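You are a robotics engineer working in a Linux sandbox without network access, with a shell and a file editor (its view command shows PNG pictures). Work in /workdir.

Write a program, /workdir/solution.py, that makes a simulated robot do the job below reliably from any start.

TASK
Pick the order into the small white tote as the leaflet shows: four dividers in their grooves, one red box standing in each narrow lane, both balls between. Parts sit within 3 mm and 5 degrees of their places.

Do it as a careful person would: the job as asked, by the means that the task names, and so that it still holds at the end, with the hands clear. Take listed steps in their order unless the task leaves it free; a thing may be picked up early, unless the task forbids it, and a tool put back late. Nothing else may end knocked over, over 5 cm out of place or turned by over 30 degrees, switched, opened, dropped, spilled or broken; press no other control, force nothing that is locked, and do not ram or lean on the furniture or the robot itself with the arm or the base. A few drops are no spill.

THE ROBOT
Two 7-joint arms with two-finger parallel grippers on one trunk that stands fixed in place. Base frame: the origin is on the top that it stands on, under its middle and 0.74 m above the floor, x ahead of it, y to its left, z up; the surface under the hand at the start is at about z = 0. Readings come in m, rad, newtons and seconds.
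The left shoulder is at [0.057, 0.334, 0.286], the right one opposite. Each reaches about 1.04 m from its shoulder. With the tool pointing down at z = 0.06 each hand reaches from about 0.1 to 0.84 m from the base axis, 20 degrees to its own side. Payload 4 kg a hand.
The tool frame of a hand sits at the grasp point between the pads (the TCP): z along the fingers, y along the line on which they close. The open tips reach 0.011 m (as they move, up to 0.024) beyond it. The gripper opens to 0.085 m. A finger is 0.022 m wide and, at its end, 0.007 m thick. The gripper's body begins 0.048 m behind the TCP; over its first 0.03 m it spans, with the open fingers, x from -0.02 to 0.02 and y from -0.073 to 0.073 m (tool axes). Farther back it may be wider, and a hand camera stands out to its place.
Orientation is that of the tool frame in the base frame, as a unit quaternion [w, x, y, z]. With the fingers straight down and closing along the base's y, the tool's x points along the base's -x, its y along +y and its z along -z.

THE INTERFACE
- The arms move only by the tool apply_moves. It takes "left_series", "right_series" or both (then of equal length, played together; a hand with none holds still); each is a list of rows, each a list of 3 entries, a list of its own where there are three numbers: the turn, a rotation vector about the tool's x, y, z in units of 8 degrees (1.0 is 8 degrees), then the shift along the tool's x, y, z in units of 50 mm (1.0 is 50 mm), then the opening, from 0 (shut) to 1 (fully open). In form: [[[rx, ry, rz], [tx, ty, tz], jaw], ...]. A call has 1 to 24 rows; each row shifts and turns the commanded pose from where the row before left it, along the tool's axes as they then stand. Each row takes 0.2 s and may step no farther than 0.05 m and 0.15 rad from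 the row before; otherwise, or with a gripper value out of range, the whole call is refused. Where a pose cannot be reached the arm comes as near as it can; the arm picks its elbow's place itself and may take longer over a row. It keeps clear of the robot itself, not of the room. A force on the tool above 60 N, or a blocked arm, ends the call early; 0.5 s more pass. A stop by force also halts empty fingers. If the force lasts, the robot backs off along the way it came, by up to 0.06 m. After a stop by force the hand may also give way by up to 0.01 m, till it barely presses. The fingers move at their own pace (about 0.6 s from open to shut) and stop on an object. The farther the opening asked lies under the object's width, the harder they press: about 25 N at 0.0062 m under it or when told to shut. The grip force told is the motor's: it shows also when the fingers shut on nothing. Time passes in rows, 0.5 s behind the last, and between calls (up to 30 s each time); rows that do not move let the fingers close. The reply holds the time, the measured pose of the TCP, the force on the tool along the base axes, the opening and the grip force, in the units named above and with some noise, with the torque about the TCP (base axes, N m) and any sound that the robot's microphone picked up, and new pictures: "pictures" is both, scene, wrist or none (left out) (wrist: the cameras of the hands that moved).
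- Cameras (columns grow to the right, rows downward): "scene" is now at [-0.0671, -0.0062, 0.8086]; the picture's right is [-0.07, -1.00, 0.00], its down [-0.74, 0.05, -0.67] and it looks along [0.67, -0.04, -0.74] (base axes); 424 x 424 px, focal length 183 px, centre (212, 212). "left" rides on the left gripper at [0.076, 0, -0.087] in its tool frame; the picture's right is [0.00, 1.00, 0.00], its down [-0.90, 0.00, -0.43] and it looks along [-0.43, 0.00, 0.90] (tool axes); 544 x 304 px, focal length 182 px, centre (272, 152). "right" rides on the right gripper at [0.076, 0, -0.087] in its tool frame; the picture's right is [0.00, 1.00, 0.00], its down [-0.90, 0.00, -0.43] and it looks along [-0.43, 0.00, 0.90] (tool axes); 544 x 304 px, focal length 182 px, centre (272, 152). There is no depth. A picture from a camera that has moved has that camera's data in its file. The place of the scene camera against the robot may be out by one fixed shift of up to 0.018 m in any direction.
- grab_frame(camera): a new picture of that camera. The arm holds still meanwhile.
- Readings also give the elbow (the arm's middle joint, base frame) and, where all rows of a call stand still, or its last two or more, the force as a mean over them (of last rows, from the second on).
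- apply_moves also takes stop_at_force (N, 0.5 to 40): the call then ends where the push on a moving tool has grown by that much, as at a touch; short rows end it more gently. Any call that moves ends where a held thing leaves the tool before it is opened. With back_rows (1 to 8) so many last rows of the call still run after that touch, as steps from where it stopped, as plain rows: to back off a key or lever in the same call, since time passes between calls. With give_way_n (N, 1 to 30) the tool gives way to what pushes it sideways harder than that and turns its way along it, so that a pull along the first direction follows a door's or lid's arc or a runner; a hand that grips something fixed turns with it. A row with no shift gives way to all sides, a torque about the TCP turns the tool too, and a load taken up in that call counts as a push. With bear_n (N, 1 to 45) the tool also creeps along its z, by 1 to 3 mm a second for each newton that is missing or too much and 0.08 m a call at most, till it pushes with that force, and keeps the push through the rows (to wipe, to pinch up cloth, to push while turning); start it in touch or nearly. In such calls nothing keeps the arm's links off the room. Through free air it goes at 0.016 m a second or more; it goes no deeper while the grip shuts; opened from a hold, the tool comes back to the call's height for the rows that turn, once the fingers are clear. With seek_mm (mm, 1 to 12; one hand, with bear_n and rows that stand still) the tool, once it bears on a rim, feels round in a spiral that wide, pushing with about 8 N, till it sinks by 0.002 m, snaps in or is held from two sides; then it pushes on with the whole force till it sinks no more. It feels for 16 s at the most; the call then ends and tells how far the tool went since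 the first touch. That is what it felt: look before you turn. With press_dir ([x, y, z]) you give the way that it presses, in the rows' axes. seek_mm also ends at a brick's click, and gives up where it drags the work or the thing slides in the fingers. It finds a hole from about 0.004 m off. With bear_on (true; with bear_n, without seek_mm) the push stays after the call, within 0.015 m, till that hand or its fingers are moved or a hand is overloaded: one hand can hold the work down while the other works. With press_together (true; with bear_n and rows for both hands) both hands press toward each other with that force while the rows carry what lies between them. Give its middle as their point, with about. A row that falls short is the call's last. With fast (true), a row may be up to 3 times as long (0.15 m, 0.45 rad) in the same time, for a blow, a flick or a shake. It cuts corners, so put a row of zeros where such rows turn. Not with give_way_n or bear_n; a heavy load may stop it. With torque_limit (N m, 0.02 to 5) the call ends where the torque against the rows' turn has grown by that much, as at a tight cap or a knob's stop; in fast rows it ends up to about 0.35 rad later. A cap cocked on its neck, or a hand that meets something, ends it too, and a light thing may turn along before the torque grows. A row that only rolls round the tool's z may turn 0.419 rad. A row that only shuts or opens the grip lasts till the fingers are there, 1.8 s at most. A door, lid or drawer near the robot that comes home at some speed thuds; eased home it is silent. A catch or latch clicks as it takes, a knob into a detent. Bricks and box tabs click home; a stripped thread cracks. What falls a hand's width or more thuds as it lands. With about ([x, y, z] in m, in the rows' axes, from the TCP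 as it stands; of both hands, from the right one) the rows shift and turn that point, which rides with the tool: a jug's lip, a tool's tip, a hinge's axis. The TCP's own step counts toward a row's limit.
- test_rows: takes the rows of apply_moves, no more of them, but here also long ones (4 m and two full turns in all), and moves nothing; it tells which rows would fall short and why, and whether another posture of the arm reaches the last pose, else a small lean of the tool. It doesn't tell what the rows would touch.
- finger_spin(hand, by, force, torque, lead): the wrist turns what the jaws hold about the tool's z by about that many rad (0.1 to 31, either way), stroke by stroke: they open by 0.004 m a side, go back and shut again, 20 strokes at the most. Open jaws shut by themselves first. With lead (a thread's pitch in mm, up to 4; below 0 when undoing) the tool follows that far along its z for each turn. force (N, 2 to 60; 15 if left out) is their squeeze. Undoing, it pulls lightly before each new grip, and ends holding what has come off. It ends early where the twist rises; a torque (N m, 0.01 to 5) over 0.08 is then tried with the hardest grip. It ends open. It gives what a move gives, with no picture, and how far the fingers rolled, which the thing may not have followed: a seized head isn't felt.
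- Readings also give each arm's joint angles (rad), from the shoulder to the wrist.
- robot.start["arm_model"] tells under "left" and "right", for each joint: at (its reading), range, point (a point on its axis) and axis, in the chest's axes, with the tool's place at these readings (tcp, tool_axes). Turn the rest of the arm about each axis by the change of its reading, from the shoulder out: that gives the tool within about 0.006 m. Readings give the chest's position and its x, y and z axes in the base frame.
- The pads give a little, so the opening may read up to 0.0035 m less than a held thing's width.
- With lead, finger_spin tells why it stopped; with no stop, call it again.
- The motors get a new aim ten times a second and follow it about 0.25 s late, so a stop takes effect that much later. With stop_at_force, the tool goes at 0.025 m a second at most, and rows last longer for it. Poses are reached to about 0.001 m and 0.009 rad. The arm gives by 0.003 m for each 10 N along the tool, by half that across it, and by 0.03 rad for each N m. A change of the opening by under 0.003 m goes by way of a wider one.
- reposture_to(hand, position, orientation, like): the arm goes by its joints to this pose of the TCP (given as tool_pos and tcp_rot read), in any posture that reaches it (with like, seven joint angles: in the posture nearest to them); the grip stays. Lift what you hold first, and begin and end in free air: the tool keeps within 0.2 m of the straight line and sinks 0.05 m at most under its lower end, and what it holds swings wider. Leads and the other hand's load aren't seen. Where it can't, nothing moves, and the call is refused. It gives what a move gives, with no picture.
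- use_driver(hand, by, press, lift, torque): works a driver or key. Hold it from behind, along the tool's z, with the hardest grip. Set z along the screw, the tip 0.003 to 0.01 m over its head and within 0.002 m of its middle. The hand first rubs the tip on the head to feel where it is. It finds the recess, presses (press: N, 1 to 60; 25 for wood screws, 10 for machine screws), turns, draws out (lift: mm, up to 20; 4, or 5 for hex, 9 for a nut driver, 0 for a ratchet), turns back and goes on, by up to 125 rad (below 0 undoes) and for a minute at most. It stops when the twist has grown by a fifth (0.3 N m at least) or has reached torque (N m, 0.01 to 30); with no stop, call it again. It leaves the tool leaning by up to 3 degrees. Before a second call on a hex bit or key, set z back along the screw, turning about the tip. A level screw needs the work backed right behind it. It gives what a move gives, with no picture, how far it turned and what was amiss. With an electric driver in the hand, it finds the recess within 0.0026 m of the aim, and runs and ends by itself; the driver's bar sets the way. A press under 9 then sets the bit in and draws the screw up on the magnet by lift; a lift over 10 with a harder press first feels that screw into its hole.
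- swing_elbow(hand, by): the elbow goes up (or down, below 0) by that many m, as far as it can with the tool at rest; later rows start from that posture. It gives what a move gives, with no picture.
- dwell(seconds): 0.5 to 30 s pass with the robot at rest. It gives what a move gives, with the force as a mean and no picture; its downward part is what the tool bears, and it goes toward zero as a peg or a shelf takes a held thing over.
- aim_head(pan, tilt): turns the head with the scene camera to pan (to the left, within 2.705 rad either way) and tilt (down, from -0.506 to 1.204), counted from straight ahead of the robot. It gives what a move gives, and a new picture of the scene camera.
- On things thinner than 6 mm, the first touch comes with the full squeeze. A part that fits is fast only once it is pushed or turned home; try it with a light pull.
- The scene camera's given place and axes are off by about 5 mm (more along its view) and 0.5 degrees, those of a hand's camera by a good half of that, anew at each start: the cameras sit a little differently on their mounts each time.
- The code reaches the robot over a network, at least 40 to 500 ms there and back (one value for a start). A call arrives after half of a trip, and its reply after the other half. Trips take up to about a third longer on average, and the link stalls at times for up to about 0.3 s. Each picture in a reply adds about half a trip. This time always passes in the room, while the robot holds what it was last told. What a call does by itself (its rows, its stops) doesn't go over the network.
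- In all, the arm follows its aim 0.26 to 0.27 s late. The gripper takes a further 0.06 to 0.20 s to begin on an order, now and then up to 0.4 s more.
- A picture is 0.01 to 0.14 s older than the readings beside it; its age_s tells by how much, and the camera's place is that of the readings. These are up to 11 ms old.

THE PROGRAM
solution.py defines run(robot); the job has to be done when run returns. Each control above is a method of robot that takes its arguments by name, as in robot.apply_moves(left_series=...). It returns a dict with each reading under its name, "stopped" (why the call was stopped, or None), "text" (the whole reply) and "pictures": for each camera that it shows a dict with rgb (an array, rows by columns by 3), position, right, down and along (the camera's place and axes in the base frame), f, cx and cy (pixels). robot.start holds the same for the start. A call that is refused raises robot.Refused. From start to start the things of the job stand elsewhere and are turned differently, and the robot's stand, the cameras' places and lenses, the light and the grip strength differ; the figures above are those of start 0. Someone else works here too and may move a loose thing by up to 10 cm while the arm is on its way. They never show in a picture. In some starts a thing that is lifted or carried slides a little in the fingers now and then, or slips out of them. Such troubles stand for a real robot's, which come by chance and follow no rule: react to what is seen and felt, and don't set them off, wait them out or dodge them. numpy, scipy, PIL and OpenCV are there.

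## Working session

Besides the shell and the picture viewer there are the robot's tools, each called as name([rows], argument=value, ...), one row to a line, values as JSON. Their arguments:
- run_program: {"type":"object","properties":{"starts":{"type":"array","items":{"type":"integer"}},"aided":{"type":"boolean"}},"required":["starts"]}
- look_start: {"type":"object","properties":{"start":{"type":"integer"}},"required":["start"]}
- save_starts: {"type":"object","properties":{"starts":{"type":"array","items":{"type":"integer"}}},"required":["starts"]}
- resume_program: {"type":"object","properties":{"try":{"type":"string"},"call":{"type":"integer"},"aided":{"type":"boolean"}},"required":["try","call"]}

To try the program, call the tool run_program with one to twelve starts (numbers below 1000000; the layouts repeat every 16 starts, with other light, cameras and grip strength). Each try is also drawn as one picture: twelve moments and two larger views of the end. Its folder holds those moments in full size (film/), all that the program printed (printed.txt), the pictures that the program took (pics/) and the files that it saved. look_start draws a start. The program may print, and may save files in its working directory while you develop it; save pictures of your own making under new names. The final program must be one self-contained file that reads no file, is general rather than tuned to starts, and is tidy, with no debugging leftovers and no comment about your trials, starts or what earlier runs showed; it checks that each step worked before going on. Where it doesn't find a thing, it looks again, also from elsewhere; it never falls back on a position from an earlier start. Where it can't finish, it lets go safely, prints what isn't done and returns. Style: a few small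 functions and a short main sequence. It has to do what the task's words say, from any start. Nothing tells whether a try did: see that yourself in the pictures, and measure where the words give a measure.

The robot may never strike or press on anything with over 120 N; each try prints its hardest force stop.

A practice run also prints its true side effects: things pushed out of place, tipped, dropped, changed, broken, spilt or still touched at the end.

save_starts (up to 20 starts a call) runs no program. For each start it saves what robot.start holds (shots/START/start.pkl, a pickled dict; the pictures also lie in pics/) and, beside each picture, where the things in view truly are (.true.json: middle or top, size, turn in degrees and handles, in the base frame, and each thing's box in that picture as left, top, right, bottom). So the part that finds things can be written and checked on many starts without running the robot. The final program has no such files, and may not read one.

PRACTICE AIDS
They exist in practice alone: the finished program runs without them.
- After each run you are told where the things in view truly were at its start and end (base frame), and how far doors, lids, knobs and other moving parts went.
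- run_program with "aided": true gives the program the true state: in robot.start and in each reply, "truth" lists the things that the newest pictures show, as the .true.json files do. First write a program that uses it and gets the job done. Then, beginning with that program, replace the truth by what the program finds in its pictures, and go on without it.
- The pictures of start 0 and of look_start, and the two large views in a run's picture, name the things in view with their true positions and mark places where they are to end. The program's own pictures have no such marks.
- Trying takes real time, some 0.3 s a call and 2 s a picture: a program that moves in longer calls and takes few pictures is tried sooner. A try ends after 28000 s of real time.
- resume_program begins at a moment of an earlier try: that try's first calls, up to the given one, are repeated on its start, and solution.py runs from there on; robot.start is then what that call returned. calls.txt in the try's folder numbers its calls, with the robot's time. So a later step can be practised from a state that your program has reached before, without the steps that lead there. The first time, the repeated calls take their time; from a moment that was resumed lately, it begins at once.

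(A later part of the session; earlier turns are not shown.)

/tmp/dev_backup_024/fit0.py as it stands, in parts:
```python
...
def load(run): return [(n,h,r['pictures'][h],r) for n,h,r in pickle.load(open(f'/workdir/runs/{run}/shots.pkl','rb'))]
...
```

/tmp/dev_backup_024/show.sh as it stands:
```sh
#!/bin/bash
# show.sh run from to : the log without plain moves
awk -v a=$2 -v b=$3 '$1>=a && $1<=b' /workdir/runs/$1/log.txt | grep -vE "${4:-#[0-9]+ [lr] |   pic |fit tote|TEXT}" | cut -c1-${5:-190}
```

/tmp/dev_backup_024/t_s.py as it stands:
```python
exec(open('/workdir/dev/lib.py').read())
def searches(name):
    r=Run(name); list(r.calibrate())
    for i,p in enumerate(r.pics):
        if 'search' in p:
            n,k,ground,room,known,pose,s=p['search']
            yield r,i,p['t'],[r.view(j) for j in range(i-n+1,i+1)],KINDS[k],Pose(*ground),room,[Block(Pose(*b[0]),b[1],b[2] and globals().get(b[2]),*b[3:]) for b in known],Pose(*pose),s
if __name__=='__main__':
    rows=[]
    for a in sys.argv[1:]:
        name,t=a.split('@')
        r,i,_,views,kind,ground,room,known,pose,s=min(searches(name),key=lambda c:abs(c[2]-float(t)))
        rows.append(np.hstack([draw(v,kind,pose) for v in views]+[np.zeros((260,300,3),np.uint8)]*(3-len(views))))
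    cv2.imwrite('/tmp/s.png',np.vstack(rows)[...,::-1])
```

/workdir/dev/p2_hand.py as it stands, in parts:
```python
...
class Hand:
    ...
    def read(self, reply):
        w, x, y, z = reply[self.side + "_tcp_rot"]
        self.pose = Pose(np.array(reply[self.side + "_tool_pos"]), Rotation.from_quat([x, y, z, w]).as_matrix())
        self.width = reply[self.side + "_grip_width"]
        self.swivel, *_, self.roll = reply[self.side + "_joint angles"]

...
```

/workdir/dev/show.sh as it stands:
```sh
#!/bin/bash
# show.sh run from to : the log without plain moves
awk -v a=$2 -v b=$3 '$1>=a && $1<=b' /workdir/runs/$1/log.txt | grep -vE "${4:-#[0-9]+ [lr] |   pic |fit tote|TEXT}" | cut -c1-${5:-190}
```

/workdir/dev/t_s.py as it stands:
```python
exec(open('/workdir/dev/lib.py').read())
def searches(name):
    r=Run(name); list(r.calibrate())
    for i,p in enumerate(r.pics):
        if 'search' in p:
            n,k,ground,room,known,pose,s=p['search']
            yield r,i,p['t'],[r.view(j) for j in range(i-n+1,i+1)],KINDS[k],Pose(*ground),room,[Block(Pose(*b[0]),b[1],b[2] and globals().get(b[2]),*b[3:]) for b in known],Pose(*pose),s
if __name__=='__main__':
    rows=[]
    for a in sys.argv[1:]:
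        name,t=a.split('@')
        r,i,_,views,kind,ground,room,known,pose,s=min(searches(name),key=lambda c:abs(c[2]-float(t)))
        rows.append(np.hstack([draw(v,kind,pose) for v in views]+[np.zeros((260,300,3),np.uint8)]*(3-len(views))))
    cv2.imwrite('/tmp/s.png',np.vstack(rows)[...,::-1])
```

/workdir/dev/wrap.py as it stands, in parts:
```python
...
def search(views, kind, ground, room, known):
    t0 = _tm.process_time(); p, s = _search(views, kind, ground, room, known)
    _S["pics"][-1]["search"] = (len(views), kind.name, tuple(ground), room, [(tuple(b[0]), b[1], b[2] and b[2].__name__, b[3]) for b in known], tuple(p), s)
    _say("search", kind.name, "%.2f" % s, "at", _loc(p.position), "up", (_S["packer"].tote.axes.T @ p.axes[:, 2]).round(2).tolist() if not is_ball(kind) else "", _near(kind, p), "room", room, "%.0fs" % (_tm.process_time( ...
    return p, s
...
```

```bash
cd /workdir && cat > dev/t_rel.py <<'E'
import re,glob,sys,numpy as np
np.set_printoptions(suppress=True,precision=2,linewidth=160)
res={}
for f in sorted(glob.glob('/workdir/runs/*/log.txt')):
    if f.split('/')[-2][:3]<sys.argv[1]: continue
    L=open(f).read().split('\n'); tote=None; last=None
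    for l in L:
        m=re.search(r'fit (tote|red box|divider) \[.*?\] (\S+) seen.*err \[(.*?)\]',l)
        if m:
            e=np.array(m[3].split(),float)[:2]
            if m[1]=='tote': tote=(e,float(m[2]))
            else: last=(m[1],e)
        m=re.search(r'(polish football|search pink ball).*err \[(.*?)\]',l)
        if m: last=(m[1],np.array(m[2].split(),float)[:2])
        if '> sits' in l and last and tote:
            a=np.radians(tote[1]); d=last[1]-tote[0]; d=np.array([[np.cos(a),np.sin(a)],[-np.sin(a),np.cos(a)]])@d
            if np.linalg.norm(d)<5: res.setdefault((last[0],abs(abs(tote[1])-45)<10),[]).append(d)
            last=None
for k,v in res.items():
    v=np.array(v); print(k,len(v),'mean',v.mean(0),'sd',v.std(0),'p95',np.percentile(np.linalg.norm(v,axis=1),95).round(2),'max',np.abs(v).max(0))
E
python dev/t_rel.py 018
```

```text
('divider', False) 92 mean [-0.76 -0.08] sd [1.13 0.47] p95 3.16 max [4.5 1.1]
('divider', True) 11 mean [-0.72 -0.08] sd [0.91 0.58] p95 2.27 max [3.25 0.99]
('red box', False) 65 mean [0.13 0.02] sd [0.66 0.52] p95 1.4 max [3.3 1.4]
('polish football', False) 11 mean [-0.07  0.73] sd [0.45 0.5 ] p95 1.44 max [1.  1.4]
('search pink ball', False) 8 mean [-0.48 -0.09] sd [0.38 0.61] p95 1.21 max [1.01 0.9 ]
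('red box', True) 13 mean [0.58 0.85] sd [0.54 0.65] p95 1.91 max [1.27 1.55]
```

run_program(starts=[41,43,38,54,48,50], aided=true)

```text
start 41: the program ran to its end; ended at 603 s after 319 calls; force stops 0; side effects: none; picture: runs/024_start41/film.png
truly, at the start (base frame, m): short divider middle [0.44, 0.309, 0.036], turned 90.0 degrees; short divider middle [0.44, 0.351, 0.036], turned 90.0 degrees; short divider middle [0.44, 0.399, 0.036], turned 90.0 degrees; short divider middle [0.44, 0.441, 0.036], turned 90.0 degrees; small red box middle [0.475, -0.273, 0.05], turned 180.0 degrees; small red box middle [0.475, -0.218, 0.05], turned 180.0 degrees; small red box middle [0.475, -0.163, 0.05], turned 180.0 degrees; small red box middle [0.475, -0.108, 0.05], turned 180.0 degrees; toy football middle [0.595, 0.32, 0.029], turned 100.0 degrees; toy ball middle [0.595, 0.41, 0.029], turned 100.0 degrees; leaflet middle [0.215, -0.021, 0.133], turned 108.0 degrees; small order tote middle [0.475, 0.1, 0.038], turned 90.0 degrees
truly, at the end (base frame, m): short divider middle [0.44, 0.309, 0.036], turned 90.0 degrees; short divider middle [0.44, 0.351, 0.036], turned 90.0 degrees; short divider middle [0.44, 0.399, 0.036], turned 90.0 degrees; short divider middle [0.44, 0.441, 0.036], turned 90.0 degrees; small red box middle [0.477, 0.151, 0.05], turned 180.0 degrees; small red box middle [0.476, 0.186, 0.05], turned -180.0 degrees; small red box middle [0.478, 0.04, 0.015], turned -180.0 degrees; small red box middle [0.478, 0.013, 0.07], turned -180.0 degrees; toy football middle [0.595, 0.32, 0.029], turned 100.0 degrees; toy ball middle [0.595, 0.41, 0.029], turned 100.0 degrees
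 593.4 EV DROP-164 SLIP(put) miss miss miss R R off[0, -2, -34] fallen shift off[0, 3, 0] nudge miss off[1, 2, 0] nudge miss off[0, 2, 0] nudge miss off[1, 2, 0] nudge miss R R elbow 0.50
 598.4 END d[-36, 141, 0] d[-36, 183, 0] d[-36, 231, 0] d[-36, 273, 0] r1 r1 r[1, -6, -35] r[1, 2, 20] f[90, 222, -1] p[148, 312, -1]

start 43: the program ran to its end; ended at 295 s after 199 calls; force stops 0; side effects: none; picture: runs/024_start43/film.png
truly, at the start (base frame, m): short divider middle [0.44, 0.209, 0.036], turned 90.0 degrees; short divider middle [0.44, 0.251, 0.036], turned 90.0 degrees; short divider middle [0.44, 0.299, 0.036], turned 90.0 degrees; short divider middle [0.44, 0.341, 0.036], turned 90.0 degrees; small red box middle [0.475, -0.372, 0.05], turned -180.0 degrees; small red box middle [0.475, -0.317, 0.05], turned -180.0 degrees; small red box middle [0.475, -0.262, 0.05], turned -180.0 degrees; small red box middle [0.475, -0.207, 0.05], turned -180.0 degrees; toy football middle [0.595, 0.22, 0.029], turned 100.0 degrees; toy ball middle [0.595, 0.31, 0.029], turned 100.0 degrees; small order tote middle [0.475, 0.0, 0.038], turned 90.0 degrees; leaflet middle [0.212, 0.048, 0.133], turned 85.0 degrees
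truly, at the end (base frame, m): short divider middle [0.44, 0.209, 0.036], turned 90.0 degrees; short divider middle [0.44, 0.251, 0.036], turned 90.0 degrees; short divider middle [0.44, 0.299, 0.036], turned 90.0 degrees; short divider middle [0.44, 0.341, 0.036], turned 90.0 degrees; small red box middle [0.475, -0.087, 0.05], turned 180.0 degrees; small red box middle [0.475, -0.051, 0.05], turned -180.0 degrees; small red box middle [0.476, 0.052, 0.05], turned -180.0 degrees; small red box middle [0.474, 0.087, 0.05], turned 180.0 degrees; toy football middle [0.595, 0.22, 0.029], turned 100.0 degrees; toy ball middle [0.595, 0.31, 0.029], turned 100.0 degrees
 286.4 EV R R DROP-149 SLIP(put) R R elbow 0.56
 291.2 END d[-35, 138, 0] d[-35, 180, 0] d[-35, 228, 0] d[-35, 270, 0] r1 r1 r2 r2 f[91, 219, -1] p[149, 309, -1]

start 38: the program ran to its end; ended at 917 s after 514 calls; force stops 0; side effects: none; picture: runs/024_start38/film.png
truly, at the start (base frame, m): short divider middle [0.53, 0.402, 0.036], turned 45.0 degrees; short divider middle [0.559, 0.432, 0.036], turned 45.0 degrees; short divider middle [0.594, 0.466, 0.036], turned 45.0 degrees; short divider middle [0.623, 0.495, 0.036], turned 45.0 degrees; small red box middle [0.143, -0.034, 0.05], turned 135.0 degrees; small red box middle [0.182, 0.005, 0.05], turned 135.0 degrees; small red box middle [0.221, 0.044, 0.05], turned 135.0 degrees; small red box middle [0.26, 0.083, 0.05], turned 135.0 degrees; toy football middle [0.647, 0.3, 0.029], turned 55.0 degrees; toy ball middle [0.711, 0.364, 0.029], turned 55.0 degrees; small order tote middle [0.407, 0.23, 0.038], turned 45.0 degrees; leaflet middle [0.246, 0.54, 0.133], turned 42.0 degrees
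truly, at the end (base frame, m): short divider middle [0.53, 0.402, 0.036], turned 45.0 degrees; short divider middle [0.559, 0.432, 0.036], turned 45.0 degrees; short divider middle [0.594, 0.466, 0.036], turned 45.0 degrees; short divider middle [0.623, 0.495, 0.036], turned 45.0 degrees; small red box middle [0.369, 0.19, 0.05], turned 135.0 degrees; small red box middle [0.296, 0.125, 0.045], turned 135.0 degrees; small red box middle [0.443, 0.265, 0.05], turned 135.0 degrees; small red box middle [0.466, 0.29, 0.05], turned 135.0 degrees; toy football middle [0.647, 0.3, 0.029], turned 55.0 degrees; toy ball middle [0.711, 0.364, 0.029], turned 55.0 degrees; leaflet middle [0.246, 0.54, 0.133], turned 42.0 degrees; small order tote middle [0.406, 0.228, 0.038], turned 45.0 degrees
 910.3 EV R R DROP-160 SLIP(put) R fallen shift fallen shift fallen shift fallen shift fallen shift fallen shift fallen shift fallen shift fallen shift fallen shift FAILED(me to sit at its place) elbow 0.48
 914.5 END d[-36, 141, 0] d[-37, 182, 0] d[-36, 231, 0] d[-36, 272, 0] r1 r[-5, -63, -5] r0 r2 f[90, 222, -1] p[148, 312, -1]

start 54: the program ran to its end; ended at 601 s after 379 calls; force stops 0; side effects: none; picture: runs/024_start54/film.png
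truly, at the start (base frame, m): short divider middle [0.53, 0.402, 0.036], turned 45.0 degrees; short divider middle [0.559, 0.432, 0.036], turned 45.0 degrees; short divider middle [0.593, 0.466, 0.036], turned 45.0 degrees; short divider middle [0.623, 0.496, 0.036], turned 45.0 degrees; small red box middle [0.143, -0.034, 0.05], turned 135.0 degrees; small red box middle [0.182, 0.005, 0.05], turned 135.0 degrees; small red box middle [0.221, 0.044, 0.05], turned 135.0 degrees; small red box middle [0.26, 0.083, 0.05], turned 135.0 degrees; toy football middle [0.647, 0.301, 0.029], turned 55.0 degrees; toy ball middle [0.711, 0.364, 0.029], turned 55.0 degrees; small order tote middle [0.407, 0.23, 0.038], turned 45.0 degrees; leaflet middle [0.246, 0.54, 0.133], turned 42.0 degrees
truly, at the end (base frame, m): short divider middle [0.53, 0.402, 0.036], turned 45.0 degrees; short divider middle [0.559, 0.432, 0.036], turned 45.0 degrees; short divider middle [0.593, 0.466, 0.036], turned 45.0 degrees; short divider middle [0.623, 0.496, 0.036], turned 45.0 degrees; small red box middle [0.346, 0.169, 0.05], turned 135.0 degrees; small red box middle [0.37, 0.194, 0.05], turned 135.0 degrees; small red box middle [0.442, 0.268, 0.05], turned 135.0 degrees; small red box middle [0.468, 0.292, 0.05], turned 135.0 degrees; toy football middle [0.647, 0.301, 0.029], turned 55.0 degrees; toy ball middle [0.711, 0.364, 0.029], turned 55.0 degrees; leaflet middle [0.246, 0.54, 0.133], turned 42.0 degrees; small order tote middle [0.407, 0.23, 0.038], turned 45.0 degrees
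 594.6 EV R off[2, 1, 0] nudge R off[2, -1, 0] nudge R DROP-230 SLIP(put) fallen miss shift fallen reach reach miss shift fallen reach reach miss shift fallen bench off[-2, 2, 0] nudge R elbow 0.45
 598.1 END d[-35, 139, 0] d[-36, 180, 0] d[-36, 228, 0] d[-36, 271, 0] r1 r1 r[-2, -1, 0] r1 f[90, 220, -1] p[148, 310, -1]

start 48: the program ran to its end; ended at 485 s after 294 calls; force stops 0; side effects: none; picture: runs/024_start48/film.png
truly, at the start (base frame, m): short divider middle [0.44, 0.209, 0.036], turned 90.0 degrees; short divider middle [0.44, 0.251, 0.036], turned 90.0 degrees; short divider middle [0.44, 0.299, 0.036], turned 90.0 degrees; short divider middle [0.44, 0.341, 0.036], turned 90.0 degrees; small red box middle [0.475, -0.373, 0.05], turned 180.0 degrees; small red box middle [0.475, -0.318, 0.05], turned 180.0 degrees; small red box middle [0.475, -0.263, 0.05], turned 180.0 degrees; small red box middle [0.475, -0.208, 0.05], turned 180.0 degrees; toy football middle [0.595, 0.22, 0.029], turned 100.0 degrees; toy ball middle [0.595, 0.31, 0.029], turned 100.0 degrees; small order tote middle [0.475, 0.0, 0.038], turned 90.0 degrees; leaflet middle [0.212, -0.005, 0.133], turned 77.0 degrees
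truly, at the end (base frame, m): short divider middle [0.44, 0.209, 0.036], turned 90.0 degrees; short divider middle [0.44, 0.251, 0.036], turned 90.0 degrees; short divider middle [0.44, 0.299, 0.036], turned 90.0 degrees; short divider middle [0.44, 0.341, 0.036], turned 90.0 degrees; small red box middle [0.476, -0.051, 0.05], turned 180.0 degrees; small red box middle [0.476, -0.088, 0.05], turned -180.0 degrees; small red box middle [0.474, 0.053, 0.05], turned 180.0 degrees; small red box middle [0.474, 0.087, 0.05], turned 179.0 degrees; toy football middle [0.595, 0.22, 0.029], turned 100.0 degrees; toy ball middle [0.595, 0.31, 0.029], turned 100.0 degrees
 476.2 EV off[2, 2, 0] nudge R R DROP-281 SLIP(put) SLIP(put) R fallen shift fallen bench R elbow 0.41
 481.4 END d[-35, 139, 0] d[-35, 181, 0] d[-35, 229, 0] d[-35, 271, 0] r2 r1 r1 r1 f[91, 220, -1] p[149, 310, -1]

start 50: the program ran to its end; ended at 531 s after 311 calls; force stops 0; side effects: none; picture: runs/024_start50/film.png
truly, at the start (base frame, m): short divider middle [0.39, 0.259, 0.036], turned 90.0 degrees; short divider middle [0.39, 0.301, 0.036], turned 90.0 degrees; short divider middle [0.39, 0.349, 0.036], turned 90.0 degrees; short divider middle [0.39, 0.391, 0.036], turned 90.0 degrees; small red box middle [0.425, -0.323, 0.05], turned 180.0 degrees; small red box middle [0.425, -0.268, 0.05], turned 180.0 degrees; small red box middle [0.425, -0.213, 0.05], turned 180.0 degrees; small red box middle [0.425, -0.158, 0.05], turned 180.0 degrees; toy football middle [0.545, 0.27, 0.029], turned 100.0 degrees; toy ball middle [0.545, 0.36, 0.029], turned 100.0 degrees; small order tote middle [0.425, 0.05, 0.038], turned 90.0 degrees; leaflet middle [0.2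, -0.04, 0.133], turned 86.0 degrees
truly, at the end (base frame, m): short divider middle [0.39, 0.259, 0.036], turned 90.0 degrees; short divider middle [0.39, 0.301, 0.036], turned 90.0 degrees; short divider middle [0.39, 0.349, 0.036], turned 90.0 degrees; short divider middle [0.39, 0.391, 0.036], turned 90.0 degrees; small red box middle [0.425, -0.037, 0.05], turned 180.0 degrees; small red box middle [0.425, -0.004, 0.05], turned -180.0 degrees; small red box middle [0.425, 0.102, 0.05], turned -180.0 degrees; small red box middle [0.424, 0.136, 0.05], turned -180.0 degrees; toy football middle [0.545, 0.27, 0.029], turned 100.0 degrees; toy ball middle [0.545, 0.36, 0.029], turned 100.0 degrees
 522.2 EV R R R DROP-289 SLIP(put) fallen shift fallen bench R elbow 0.45
 526.5 END d[-36, 139, 0] d[-36, 181, 0] d[-36, 229, 0] d[-36, 271, 0] r1 r2 r1 r2 f[90, 220, -1] p[148, 310, -1]
```

```bash
cd /workdir; dev/show.sh 024_start38 150 420 | cut -c1-200 | head -40; echo ----; dev/show.sh 024_start41 40 330 | cut -c1-200 | head -70
```

```text
 154.7 > put #96 left red box
 156.9 DROP -0.16025427107618362
 159.9 SLIP
 163.4 fit red box [370.  195.9  50. ] -37.21 seen 0.22 moved [1.  3.2 0. ] err [74.  70.9  6. ] yaw 7.8 tilt 120
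 175.6 search red box -0.02 at [ 2.1 66.8 54.3] up [0.06, -0.06, 1.0] err [11.1  8.3  4.3] yaw -18.1 tilt 90 room (0.045, 0.1, 0.095) 6s
 191.6 spot red box 1.5s [(0.96, 141, -34, 135), (0.58, 305, 128, 135), (0.37, 95, 15, 132), (0.32, 282, 101, 135), (0.3, 407, 222, 137), (0.3, 191, -85, 135)]
 196.6 fit red box [142.6 -33.3  50. ] 134.98 seen 0.97 moved [1.3 1.  0. ] err [-0.4  0.7 -0. ] yaw -0.0 tilt 90
 196.6 > take #121
 209.2 > put #130 left red box
 231.3 fit red box [370.2 191.3  50. ] -45.28 seen 0.78 moved [ 1.  -1.2  0. ] err [-0.8 -0.7 -0. ] yaw -0.3 tilt 90
 231.3 > sits #143 red box
 231.3 > pack #143 red box -0.0875
 242.4 spot red box 1.4s [(0.64, 372, 191, 135), (0.58, 305, 128, 135), (0.4, 429, 183, 47), (0.37, 368, 123, 43), (0.33, 405, 222, 137), (0.32, 281, 101, 137)]
 254.7 spot tote 0.8s [(0.93, 412, 233, 136)]
 290.1 search red box 0.20 at [ -16.2 -223.1  100.6] up [0.81, 0.44, 0.39] err [-59.2 -40.4  56.6] yaw 39.3 tilt 120 room (0.14, 0.15, 0.03) 6s
 306.8 search red box 0.75 at [ -12.8 -163.1   72.5] up [1.0, -0.01, 0.02] err [-14.3  -0.5  28.5] yaw 5.3 tilt 120 room (0.06, 0.06, 0.03) 6s
 319.4 > fetch_fallen #190 left red box
 319.4 > choose #190 left
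 319.4    grasp None
 319.4 > shift_box #190 left
 343.9 spot red box 1.4s [(0.71, 373, 191, 135), (0.58, 305, 127, 135), (0.39, 430, 182, 47), (0.37, 368, 122, 43), (0.33, 281, 100, 137), (0.3, 406, 223, 137)]
 356.0 search red box 0.76 at [  -3.4 -153.1   44.4] up [-0.01, 0.51, 0.86] err [-0.6 -0.2  0.4] yaw -0.1 tilt 120 room (0.14, 0.15, 0.03) 6s
 373.3 search red box 0.93 at [  -3.  -153.3   45.1] up [-0.0, -0.5, -0.86] err [-0.5 -0.5  1.1] yaw -0.6 tilt 120 room (0.06, 0.06, 0.03) 7s
 373.3 > fetch_fallen #224 left red box
 373.3 > choose #224 left
 373.3    grasp None
 373.3 > shift_box #224 left
 408.2 spot red box 1.2s [(0.7, 371, 190, 135), (0.58, 304, 127, 135), (0.38, 419, 170, 45), (0.38, 368, 121, 43), (0.31, 281, 100, 137), (0.3, 406, 221, 137)]
----
  57.3 spot red box 1.7s [(0.17, 551, 426, 148), (0.16, 551, 383, 27), (0.16, 628, 422, 27), (0.16, 626, 378, 148), (0.12, 616, 441, 54), (0.12, 278, 198, 31)]
  69.7 spot tote 0.7s [(1.0, 475, 99, 0)]
 102.0 spot red box 1.6s [(0.96, 476, -165, 179), (0.94, 476, -110, 179), (0.88, 474, -275, 179), (0.74, 476, -218, 2), (0.36, 408, -161, 175), (0.36, 408, -107, 177)]
 115.2 fit red box [ 474.8 -108.6   50. ] 179.97 seen 1.00 moved [-1.   1.1  0. ] err [-0.2 -0.6  0. ] yaw -0.0 tilt 90
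 115.2 > take #54
 127.5 > put #61 left red box
 129.7 DROP -0.16419594773717605
 132.2 SLIP
 135.3 fit red box [474.4 184.   50. ] -0.80 seen 0.37 moved [ 0.1 -2.9  0. ] err [ 14.4 316.   -0. ] yaw -0.8 tilt 47
 151.4 search red box -0.26 at [ 43.  -99.9  46.2] up [-0.09, 0.01, 1.0] err [ 57.6 131.3  -3.8] yaw -10.7 tilt 47 room (0.045, 0.1, 0.095) 7s
 171.6 spot red box 1.3s [(0.85, 474, -274, 179), (0.83, 477, -189, 179), (0.76, 474, -220, 177), (0.56, 465, -165, 0), (0.46, 510, -133, 179), (0.35, 407, -273, 177)]
 176.8 fit red box [ 474.6 -186.2   50. ] -179.99 seen 0.87 moved [-2.5  2.6  0. ] err [ -0.4 -13.2  -1. ] yaw 0.0 tilt 73
 182.1 > take #90
 197.2 > take #98
 217.2 fit red box [ 474.4 -218.1   50. ] -179.95 seen 1.00 moved [0.3 2.2 0. ] err [-0.6 -0.1 -0. ] yaw 0.1 tilt 90
 217.2 > take #109
 228.5 > take #115
 239.0 > put #122 right red box
 269.9 fit red box [475.6 187.3  50. ] -0.10 seen 0.75 moved [1.6 0.9 0. ] err [ 0.6 -0.7 -0. ] yaw -0.1 tilt 90
 269.9 > sits #137 red box
 269.9 > pack #137 red box 0.0525
 279.9 fit red box [ 474.1 -273.1   50. ] -179.74 seen 1.00 moved [-0.   1.2  0. ] err [-0.9 -0.1 -0. ] yaw 0.3 tilt 90
 279.9 > take #142
 289.0 > put #147 right red box
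 320.1 fit red box [475.6 151.8  50. ] -0.29 seen 0.78 moved [0.8 0.3 0. ] err [-0.4 -1.2 -0. ] yaw -0.3 tilt 90
 320.1 > sits #162 red box
 320.1 > pack #162 red box -0.0525
```

```bash
cd /workdir && awk '$1>=373 && $1<=395' runs/024_start38/log.txt | cut -c1-200 | head -30; dev/show.sh 024_start38 400 920 | grep search | cut -c1-130; cd dev; python t_s.py 024_start38@373.3 024_start38@306.8
```

```text
 373.3    pic 43 left
 373.3 search red box 0.93 at [  -3.  -153.3   45.1] up [-0.0, -0.5, -0.86] err [-0.5 -0.5  1.1] yaw -0.6 tilt 120 room (0.06, 0.06, 0.03) 7s
 373.3 > fetch_fallen #224 left red box
 373.3 > choose #224 left
 373.3    grasp None
 373.3 > shift_box #224 left
 382.8    #225 l [ -67.4 -262.4  165.3] err [ 0.  -0.1 -0.1] w 0.0 j7 -0.43 F [ 0.3  0.7 -0.1]  
 386.3    #226 l [  -2.7 -107.6  150. ] err [2. 0. 0.] w 0.0 j7 1.58 F [ 0.1  0.  -0.5]  
 388.3    #227 l [  -2.7 -107.6  119.8] err [-0.8 -0.6  0.6] w 0.0 j7 1.51 F [-0.3 -0.3  0.5] 5 
 389.3    #228 l [  -2.7 -107.6  119.8] err [0.4 0.  0.1] w 0.0 j7 1.51 F [-0.4 -0.2  0.9] 5 
 391.4    TEXT touch
 391.4    #229 l [  -2.7 -107.6   87.8] err [-0.  -0.3 10.9] w 0.0 j7 1.47 F [-1.3  0.9  1.4] 2 
 421.6 search red box 0.72 at [  -3.1 -153.7   44.2] up [0.0, 0.5, 0.86] err [0.2 0.3 0.2] yaw -0.5 tilt 118 room (0.14, 0.15, 0.0
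 440.2 search red box 0.92 at [  -3.2 -153.7   45. ] up [-0.01, 0.49, 0.87] err [0.1 0.3 1. ] yaw 0.4 tilt 118 room (0.06, 0.06, 0
 487.0 search red box 0.72 at [  -2.4 -153.4   45.2] up [-0.01, 0.48, 0.88] err [-0.2 -0.   1.2] yaw -0.3 tilt 118 room (0.14, 0.1
 506.2 search red box 0.90 at [  -2.6 -153.3   44.8] up [-0.01, 0.49, 0.87] err [-0.2  0.2  0.8] yaw 0.3 tilt 118 room (0.06, 0.06
 552.8 search red box 0.71 at [  -3.7 -153.1   44.5] up [-0.0, 0.49, 0.87] err [-0.8  1.1 -0.5] yaw -0.1 tilt 118 room (0.14, 0.15
 569.8 search red box 0.91 at [  -3.3 -153.2   44.4] up [0.0, 0.49, 0.87] err [-0.6  0.8 -0.6] yaw -0.2 tilt 118 room (0.06, 0.06,
 616.8 search red box 0.71 at [  -3.7 -152.7   44.4] up [0.0, 0.49, 0.87] err [-0.5  0.4 -0.6] yaw -0.4 tilt 118 room (0.14, 0.15,
 633.8 search red box 0.90 at [  -3.9 -152.6   44.7] up [-0.0, 0.47, 0.88] err [-0.6  0.6 -0.3] yaw -0.1 tilt 118 room (0.06, 0.06
 681.7 search red box 0.71 at [  -2.9 -152.6   44.5] up [-0.01, 0.49, 0.87] err [ 0.1 -0.1 -0.5] yaw -0.0 tilt 117 room (0.14, 0.1
 698.2 search red box 0.91 at [  -3.9 -153.    45. ] up [-0.01, 0.48, 0.88] err [-0.9  0.3 -0. ] yaw 0.0 tilt 117 room (0.06, 0.06
 742.5 search red box 0.70 at [  -3.4 -152.7   45.8] up [-0.0, 0.47, 0.88] err [-0.3  0.2  0.8] yaw -0.3 tilt 117 room (0.14, 0.15
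 759.2 search red box 0.90 at [  -3.6 -152.7   45. ] up [-0.01, 0.47, 0.88] err [-0.4  0.3  0. ] yaw -0.0 tilt 117 room (0.06, 0.0
 804.5 search red box 0.68 at [  -3.  -152.    45.4] up [0.01, -0.47, -0.88] err [0.4 0.4 0.4] yaw -0.4 tilt 117 room (0.14, 0.15,
 820.6 search red box 0.90 at [  -3.6 -152.3   45.4] up [-0.01, 0.47, 0.88] err [-0.1  0.6  0.4] yaw -0.2 tilt 117 room (0.06, 0.0
 863.8 search red box 0.68 at [  -3.6 -152.1   44.8] up [0.0, -0.46, -0.89] err [-0.1  0.7 -0.2] yaw -0.5 tilt 117 room (0.14, 0.1
 880.5 search red box 0.90 at [  -3.3 -152.3   44.9] up [0.01, -0.47, -0.88] err [ 0.1  0.4 -0.1] yaw -0.2 tilt 117 room (0.06, 0.
```

View /tmp/s.png

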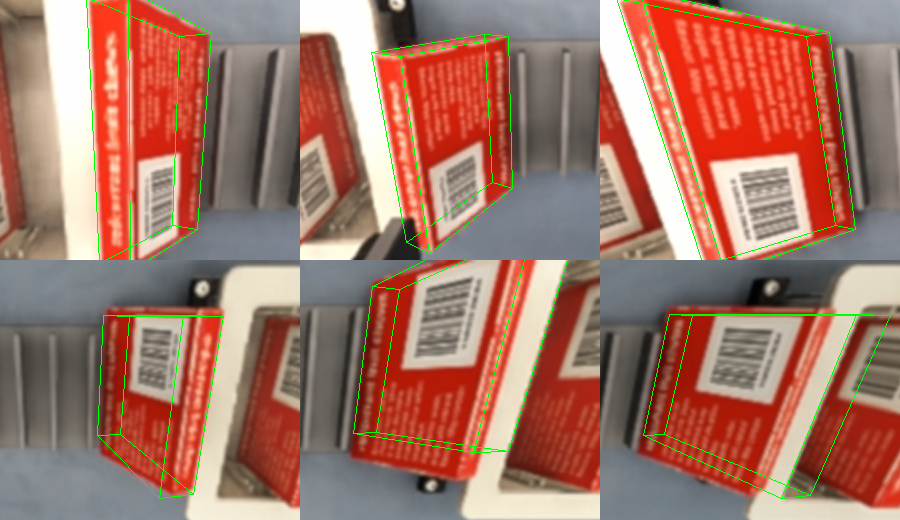

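```bash
cd /workdir && awk '$1>=391 && $1<=404' runs/024_start38/log.txt | cut -c1-330 | head -8; for r in 022_start41 022_start43 023_start41 023_start43 023_start38; do echo $r; grep -B4 -A0 "> shift_box" runs/$r/log.txt | grep search | cut -c1-120 | head -4; done
```

```text
 391.4    TEXT touch
 391.4    #229 l [  -2.7 -107.6   87.8] err [-0.  -0.3 10.9] w 0.0 j7 1.47 F [-1.3  0.9  1.4] 2 
 395.4    #230 l [  -3.  -153.    98.7] err [ 0.3  0.5 -3.5] w 0.0 j7 1.32 F [ 0.1  0.6 -0.7]  bear
 396.8    #231 l [  -3.1 -152.4  150. ] err [0.4 0.3 1.4] w 0.0 j7 1.43 F [ 0.5 -0.3  0.9]  
 398.6    #232 l [  -3.1 -151.9  151.4] err [ 0.   0.1 -0.4] w 85.3 j7 1.43 F [-0.2 -0.1 -0.1]  
 399.9    #233 l [  -3.1 -151.8  243. ] err [ 0.2  0.1 -1. ] w 85.3 j7 1.57 F [-0.5  0.6 -0.3]  
 403.4    #234 l [   3.5 -340.   293. ] err [-1.2 -0.8 -0.2] w 85.3 j7 -0.60 F [-0.1  0.4 -0.1]  
022_start41
022_start43
023_start41
023_start43
 455.6 search red box 0.72 at [170.5 -33.4  12.6] up [0.0, 1.0, -0.04] err [-0.   1.2  2.6] yaw -0.2 tilt 0 room (0.06, 
 516.3 search red box 0.77 at [170.6 -32.3  13.1] up [-0.01, -1.0, 0.06] err [-0.9  1.3  3.1] yaw -0.5 tilt 0 room (0.06
 574.7 search red box 0.63 at [170.1 -33.9  11.5] up [0.02, 1.0, 0.01] err [-0.4 -0.3  1.5] yaw -1.3 tilt 0 room (0.06, 
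 631.2 search red box 0.69 at [170.  -33.9  12.4] up [0.01, 1.0, 0.02] err [-1.5 -0.3  2.4] yaw -1.0 tilt 0 room (0.06, 
023_start38
 588.4 search red box 0.82 at [171.2  -2.8  14.5] up [-0.1, 0.99, -0.09] err [-0.3 -0.1  4.5] yaw -0.4 tilt 0 room (0.06
 654.8 search red box 0.83 at [171.7  -2.9  14. ] up [-0.11, 0.99, -0.06] err [-0.  -0.5  4. ] yaw 0.1 tilt 0 room (0.06
 723.3 search red box 0.82 at [171.3  -3.3  15. ] up [0.1, -0.99, 0.09] err [-0.6 -0.4  5. ] yaw -0.2 tilt 0 room (0.06,
 789.4 search red box 0.73 at [170.1  -2.6  13.2] up [0.09, -1.0, 0.01] err [-2.  -0.1  3.2] yaw -1.1 tilt 0 room (0.06,
```

```bash
cd /workdir && awk '$1>=320 && $1<=385' runs/024_start41/log.txt | grep -vE "   pic |fit tote" | cut -c1-175 | head -48
```

```text
 320.1 fit red box [475.6 151.8  50. ] -0.29 seen 0.78 moved [0.8 0.3 0. ] err [-0.4 -1.2 -0. ] yaw -0.3 tilt 90
 320.1 > sits #162 red box
 320.1 > pack #162 red box -0.0525
 323.2    #163 l [-17.8  54.6 310. ] err [-1.5 -0.9  0.4] w 25.6 j7 -0.53 F [-0.2  0.8 -0.1]  
 325.9    #164 l [-26.4 350.8 350. ] err [-0.5 -0.7 -0.5] w 25.6 j7 0.26 F [ 0.7 -0.3  0.1]  
 327.5    #165 r [ -21.3 -549.2  348.2] err [0.4 0.5 0.3] w 85.6 j7 0.49 F [-0.5 -0.6 -0.5]  
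 329.8    #166 r [   3.5 -340.   293. ] err [-1.4  1.4  0.3] w 85.6 j7 -0.02 F [-0.4 -0.2  0.2]  
 334.5    #169 r [   3.5 -200.   293. ] err [ 0.  -2.2  0.6] w 85.6 j7 -0.29 F [ 0.4  0.  -0.2]  
 335.9 spot red box 1.6s [(0.64, 475, -188, 179), (0.53, 465, -165, 0), (0.46, 468, -132, 179), (0.3, 309, -17, 141), (0.26, 535, -134, 179), (0.24, 391, -144, 155)]
 340.7    #172 r [ -17.4 -286.5  208. ] err [-0.1  1.3 -0.5] w 85.6 j7 -0.11 F [0.5 0.3 0.1]  
 342.1 fit red box [ 474.8 -185.9   50. ] -179.74 seen 0.90 moved [-0.6  1.6  0. ] err [ -0.2 -12.9  -1. ] yaw 0.3 tilt 74
 342.1 > take #174
 344.4    #175 r [ -17.4 -285.3  207.5] err [0. 0. 0.] w 40.3 j7 -0.11 F [-0.7  0.2  0.1]  
 345.7    #176 r [   1. -285.  150.] err [0.2 0.9 0.2] w 40.3 j7 -0.02 F [ 0.5  0.5 -0.5]  
 346.9    #177 r [   1.  -285.   144.8] err [-0.2 -0.9  0.1] w 40.3 j7 -0.01 F [ 0.3 -0.4 -0.3] 5 
 349.7    TEXT touch
 349.7    #178 r [   1.  -285.    99.8] err [0.6 0.2 7.9] w 40.0 j7 0.02 F [ 0.2 -0.9  0.2] 4 
 350.9    #179 r [   1.6 -284.8  109.5] err [ 0.  1. -0.] w 40.4 j7 0.02 F [ 0.1  0.2 -0.4]  
 352.4    #180 r [   1.6 -283.8  109.5] err [ 0.2 -0.3  0.1] w 21.8 j7 0.02 F [ 0.1 -0.2 -0.2]  
 352.4 > put #180 right red box
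 354.6    #181 r [   1.8 -284.1  221.6] err [-1.2 -0.2  0.8] w 21.8 j7 -0.10 F [ 0.  -0.1 -0.5]  
 356.9    #182 r [  0.8 -52.5 221.6] err [-0.7 -0.5  0.1] w 21.8 j7 -0.52 F [ 0.5 -0.6 -0.8]  
 358.8    #184 r [  0.8 -52.5 216.6] err [ 0.6 -0.6 -0.5] w 21.4 j7 -0.52 F [ 0.4 -0.8 -0.6]  
 359.9    #185 r [  0.8 -52.5 216.6] err [0.2 0.9 1. ] w 21.4 j7 -0.52 F [-0.3  0.1 -1.1]  
 361.1    #186 r [  0.8 -52.5 216.6] err [-0.5 -1.  -0.1] w 21.4 j7 -0.52 F [ 0.   0.2 -0.9]  
 362.3    #187 r [  0.8 -52.5 216.6] err [0.7 1.2 0. ] w 21.4 j7 -0.52 F [ 0.1 -0.2 -1.4]  
 367.2    #188 r [  0.8 -52.5 121.6] err [ 0.2 -0.8  0.6] w 21.4 j7 -0.47 F [-0.1  0.  -0.2] 4 
 368.4    #189 r [  0.8 -52.5 121.6] err [ 0.2  0.3 -0.2] w 21.4 j7 -0.47 F [ 0.2  0.2 -0.7] 4 
 370.2    TEXT touch
 370.2    #190 r [  0.8 -52.5  97.6] err [-0.1 -0.4 12.2] w 21.4 j7 -0.47 F [-0.2  1.   0.1] 4 
 371.9    #191 r [  0.7 -52.9 109.8] err [ 0.   0.  -0.1] w 23.9 j7 -0.47 F [ 0.3 -0.8  1.1]  
 374.2    #192 r [  0.7 -52.9 221.6] err [0.9 0.  0. ] w 23.9 j7 -0.53 F [-1.5  0.9  0.6]  
 375.8    #193 r [  1.6 -52.9 310. ] err [-1.1 -1.1 -0.1] w 23.9 j7 -0.56 F [ 0.2  0.4 -0.7]  
 379.3    #194 r [ -23.8 -549.5  350. ] err [ 2.6  1.  -0.9] w 23.9 j7 0.50 F [0.  0.2 0. ]  
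 383.2    #195 l [-19.  -52.5 208. ] err [ 0.4  0.2 -0.5] w 25.6 j7 -0.78 F [-1.1  0.1 -0.2]  
 384.7 fit red box [475.3  47.7  50. ] 5.19 seen 0.28 moved [1.  0.8 0. ] err [ 0.3  2.7 35. ] yaw 5.2 tilt 0
```

```bash
cd /workdir && awk '$1>=176 && $1<=240' runs/024_start41/log.txt | grep -vE "   pic |fit tote" | cut -c1-135 | head -60
```

```text
 176.8 fit red box [ 474.6 -186.2   50. ] -179.99 seen 0.87 moved [-2.5  2.6  0. ] err [ -0.4 -13.2  -1. ] yaw 0.0 tilt 73
 179.0    #89 r [ -16.6 -288.6  310. ] err [-0.5  1.8 -0.4] w 85.1 j7 -0.18 F [ 0.1 -0.8 -1.1]  
 182.1    #90 r [ -23.4 -549.3  350. ] err [ 2.8  0.3 -0.2] w 85.1 j7 0.49 F [-0.3 -1.1  0. ]  
 182.1 > take #90
 183.7    #91 l [-26.4 351.8 350.1] err [-0.2 -0.4 -0.2] w 39.6 j7 0.23 F [ 1.7  0.4 -0.9]  
 188.1    #92 l [   0.6 -285.4  150. ] err [ 2.  -2.1 -1.8] w 39.6 j7 -1.03 F [ 0.3 -0.2 -0.4]  
 189.4    #93 l [   0.6 -285.4  144.8] err [-0.6 -0.5  1.1] w 39.6 j7 -1.04 F [0.1 0.  0.2] 5 
 190.6    #94 l [   0.6 -285.4  144.8] err [ 0.2  1.  -0.4] w 39.6 j7 -1.04 F [0.6 0.8 0.8] 5 
 191.9    #95 l [   0.6 -285.4  144.8] err [-0.5 -0.3  0.4] w 39.6 j7 -1.04 F [-0.6 -0.1  0. ] 5 
 194.3    TEXT touch
 194.3    #96 l [   0.6 -285.4   99.8] err [-0.7  0.7 17.5] w 39.6 j7 -1.05 F [0.2 0.4 1.4] 4 
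 195.6    #97 l [  -0.2 -284.8  119.1] err [-0.2 -0.  -0.2] w 39.6 j7 -1.05 F [1.1 0.  0.8]  
 197.2    #98 l [  -0.5 -284.8  163.9] err [ 0.3 -0.4  0.5] w 39.6 j7 -1.03 F [ 0.8  0.6 -0.8]  
 197.2 > take #98
 198.7    #99 l [  -0.2 -285.2  164.4] err [ 0.1  0.2 -0.5] w 25.6 j7 -1.03 F [-0.2  0.1  0. ]  
 200.1    #100 l [   0.6 -285.4  150. ] err [-0.4  0.3 -0.1] w 25.6 j7 -1.03 F [-0.7 -0.4 -0.5]  
 201.2    #101 l [   0.6 -285.4  144.8] err [ 0.2  0.3 -0.4] w 25.6 j7 -1.03 F [-0.7 -0.1  0.3] 5 
 203.8    TEXT touch
 203.8    #102 l [   0.6 -285.4   99.8] err [ 0.5 -0.4 13.2] w 25.6 j7 -1.04 F [-0.2  0.5  1.4] 4 
 205.0    #103 l [   1.  -285.9  113.3] err [-0.1 -0.  -0.2] w 25.6 j7 -1.04 F [0.4 0.3 1.4]  
 206.6    #104 l [   0.9 -285.8  158.1] err [-0.9  0.6  0.1] w 25.6 j7 -1.02 F [-0.1 -0.4 -0.5]  
 208.3    #105 l [ -18.  -262.9  310. ] err [ 0.9  0.1 -1.3] w 25.6 j7 -0.98 F [-0.4  0.   0. ]  
 212.7    #106 l [-25.6 350.7 350. ] err [ 0.1 -0.1  1.2] w 25.6 j7 0.25 F [-0.9  0.3 -0.3]  
 215.8    #107 r [ -18.9 -318.7  208. ] err [ 0.6 -0.2  0.7] w 85.1 j7 -0.08 F [-0.8  1.5 -0.8]  
 217.2 fit red box [ 474.4 -218.1   50. ] -179.95 seen 1.00 moved [0.3 2.2 0. ] err [-0.6 -0.1 -0. ] yaw 0.1 tilt 90
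 217.2 > take #109
 219.7    #110 r [ -18.3 -319.4  208.5] err [0. 0. 0.] w 40.2 j7 -0.08 F [ 0.9  0.8 -0.1]  
 221.8    #111 r [   0.4 -317.4  150. ] err [-1.   1.9  0.5] w 40.2 j7 0.02 F [0.1 0.8 0.1]  
 223.0    #112 r [   0.4 -317.4  144.8] err [-0.1 -0.3 -0.4] w 40.2 j7 0.03 F [-0.3 -0.6 -0.9] 5 
 225.6    TEXT touch
 225.6    #113 r [   0.4 -317.4   99.8] err [-0.2 -0.3 14.6] w 40.2 j7 0.07 F [ 0.1 -1.4 -0.6] 4 
 226.8    #114 r [   0.2 -317.7  116.2] err [-0.4  0.4  0.2] w 40.2 j7 0.07 F [ 0.2 -1.   0.6]  
 228.5    #115 r [  -0.2 -317.3  161.4] err [-0.2  0.1  0.1] w 40.2 j7 0.02 F [ 0.3 -0.4 -0.4]  
 228.5 > take #115
 230.0    #116 r [  -0.4 -317.2  161.5] err [-0.1 -0.1 -0.3] w 26.5 j7 0.02 F [ 0.1  0.2 -0.5]  
 231.2    #117 r [   0.4 -317.4  150. ] err [-0.  -1.   0.3] w 26.5 j7 0.03 F [ 0.3 -0.2  0. ]  
 232.4    #118 r [   0.4 -317.4  144.8] err [-0.3  1.1 -1. ] w 26.5 j7 0.03 F [-0.2 -1.2 -0.4] 5 
 233.5    #119 r [   0.4 -317.4  144.8] err [-0.  -0.1  0.1] w 26.5 j7 0.03 F [ 0.5 -0.1  0.1] 5 
 236.3    TEXT touch
 236.3    #120 r [   0.4 -317.4   99.8] err [-0.  -0.9  9.4] w 26.5 j7 0.07 F [-0.1  0.4  0.8] 4 
 237.4    #121 r [   0.4 -318.3  109.5] err [ 0.3  0.1 -0.2] w 26.5 j7 0.07 F [0.3 0.4 0.8]  
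 239.0    #122 r [   0.7 -318.2  109.3] err [-0.1  0.7  0.2] w 19.9 j7 0.07 F [-0.1  0.4 -0.2]  
 239.0 > put #122 right red box
```

```bash
cd /workdir && awk '$1>=279 && $1<=290' runs/024_start41/log.txt | grep -vE "   pic |fit tote" | cut -c1-135; python - <<'E'
import pickle,numpy as np,cv2
P=pickle.load(open('/workdir/runs/024_start41/pics.pkl','rb'))
ims=[]
for p in P:
    if 330<p['t']<360:
        print(p['t'],[(np.round(np.array(t['centre'])*1000).tolist(),t['tilt']) for t in p['truth'] if 'box' in t['name']])
        ims.append(p['pic']['rgb'])
cv2.imwrite('/tmp/s.png',np.vstack([np.hstack(ims[-4:-2]),np.hstack(ims[-2:])])[...,::-1])
E
```

```text
 279.9 fit red box [ 474.1 -273.1   50. ] -179.74 seen 1.00 moved [-0.   1.2  0. ] err [-0.9 -0.1 -0. ] yaw 0.3 tilt 90
 279.9 > take #142
 282.1    #143 r [ -19.  -372.5  208.8] err [ 0.   0.  -0.1] w 40.3 j7 0.09 F [-0.2  0.   0. ]  
 283.5    #144 r [   0.7 -371.8  150. ] err [0.1 0.5 0. ] w 40.3 j7 0.17 F [-0.2  0.5 -0.1]  
 284.7    #145 r [   0.7 -371.8  144.8] err [-0.2 -0.1  0.4] w 40.3 j7 0.18 F [ 0.8 -0.6  0.2] 5 
 287.4    #146 r [   0.7 -371.8   99.8] err [-0.2  0.1 -0.6] w 40.3 j7 0.23 F [ 0.6 -0.5 -0.2] 4 
 289.0    #147 r [   0.6 -371.7   99.2] err [0.1 0.  0. ] w 19.6 j7 0.23 F [0.1 0.6 0. ]  
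 289.0 > put #147 right red box
331.3 [([476.0, 153.0, 50.0], 90), ([475.0, 188.0, 50.0], 90), ([475.0, -173.0, 51.0], 74), ([460.0, -132.0, 51.0], 47)]
335.9 [([476.0, 153.0, 50.0], 90), ([475.0, 188.0, 50.0], 90), ([475.0, -173.0, 51.0], 74), ([460.0, -132.0, 51.0], 47)]
342.1 [([476.0, 153.0, 50.0], 90), ([475.0, 188.0, 50.0], 90), ([475.0, -173.0, 51.0], 74), ([460.0, -132.0, 51.0], 47)]
356.9 [([476.0, 153.0, 50.0], 90), ([475.0, 188.0, 50.0], 90), ([474.0, 58.0, 163.0], 73), ([461.0, -124.0, 54.0], 65)]
```

View /tmp/s.png

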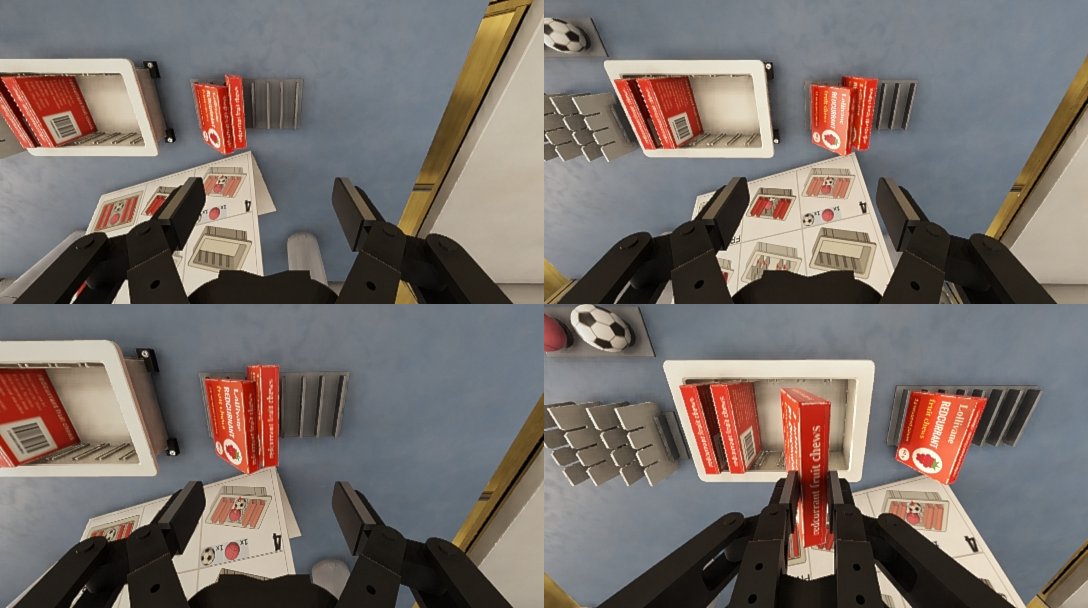

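```bash
cd /workdir; cat dev/t_held.py; grep -H HELD runs/02[2-4]*/log.txt | awk '{print}' | cut -c1-140 | awk -F: '!s[$1]++ || 1' | head -40
```

```text
exec(open('/workdir/dev/lib.py').read())
ims=[]; cases=[]
for name in sys.argv[1:]:
    r=Run(name); list(r.calibrate()); last=None; new=False
    for l in r.log:
        m=re.search(r'pic (\d+) (\w+)',l)
        if m: last=int(m[1])
        if 'grasp (' in l: g=l
        if '> set_down' in l: new=True
        if 'HELD' in l and new:
            new=False; p=r.pics[last]; print(name,l,p['state'][p['cam']+'_grip_width'],g[15:]); v=r.view(last)
            ims.append((v.rgb[:,122:422]*255).astype(np.uint8))
cv2.imwrite('/tmp/s.png',np.hstack(ims)[...,::-1])
runs/023_start38/log.txt: 531.5    HELD [(array([171.3,  14.5,  46. ]), 70, 134.0)]
runs/023_start38/log.txt: 535.0    HELD [(array([171.4,  -2.5,  10. ]), 0, 141.0)]
runs/023_start38/log.txt: 536.9    HELD [(array([171.4,  -2.5,  10. ]), 0, 141.0)]
runs/023_start40/log.txt: 347.1    HELD [(array([169.2,   5.4,  48. ]), 90, 180.0)]
runs/023_start40/log.txt: 349.9    HELD [(array([168.2,   4.4,  45. ]), 90, -180.0)]
runs/023_start40/log.txt: 351.3    HELD [(array([169.2,   4.4,  45. ]), 90, -180.0)]
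runs/023_start43/log.txt: 329.7    HELD [(array([170.4,  14.4,  46. ]), 70, 180.0)]
runs/023_start43/log.txt: 332.5    HELD [(array([170.4,  15.4,  45. ]), 67, 180.0)]
runs/023_start43/log.txt: 333.6    HELD [(array([170.4,  12.4,  46. ]), 74, 180.0)]
runs/023_start47/log.txt: 427.0    HELD [(array([168.7,   6.5,  48. ]), 98, -180.0)]
runs/023_start47/log.txt: 430.0    HELD [(array([167.7,   6.5,  46. ]), 97, 180.0)]
runs/023_start47/log.txt: 431.3    HELD [(array([167.7,   1.5,  45. ]), 90, -180.0)]
runs/023_start54/log.txt: 615.4    HELD [(array([168.3,   3.6,  47. ]), 91, 135.0)]
runs/023_start54/log.txt: 618.5    HELD [(array([169. ,   4.3,  45. ]), 90, 135.0)]
runs/023_start54/log.txt: 620.0    HELD [(array([168.3,   0.8,  45. ]), 90, 135.0)]
runs/024_start48/log.txt: 431.1    HELD [(array([172.1,   1.3,  48. ]), 91, -180.0)]
runs/024_start48/log.txt: 434.2    HELD [(array([173.1,   1.3,  45. ]), 90, 179.0)]
runs/024_start48/log.txt: 435.9    HELD [(array([173.1,   2.3,  45. ]), 89, 180.0)]
runs/024_start50/log.txt: 459.7    HELD [(array([169.8,   3.3,  48. ]), 87, -180.0)]
runs/024_start50/log.txt: 462.7    HELD [(array([169.8,   4.3,  45. ]), 90, 179.0)]
runs/024_start50/log.txt: 464.3    HELD [(array([169.8,   0.3,  45. ]), 90, -180.0)]
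runs/024_start54/log.txt: 529.0    HELD [(array([165. ,  -7.5,  56. ]), 77, 134.0)]
runs/024_start54/log.txt: 532.1    HELD [(array([162.2,  -6.1,  46. ]), 75, 133.0)]
runs/024_start54/log.txt: 533.5    HELD [(array([162.2,   1. ,  45. ]), 91, 134.0)]
```

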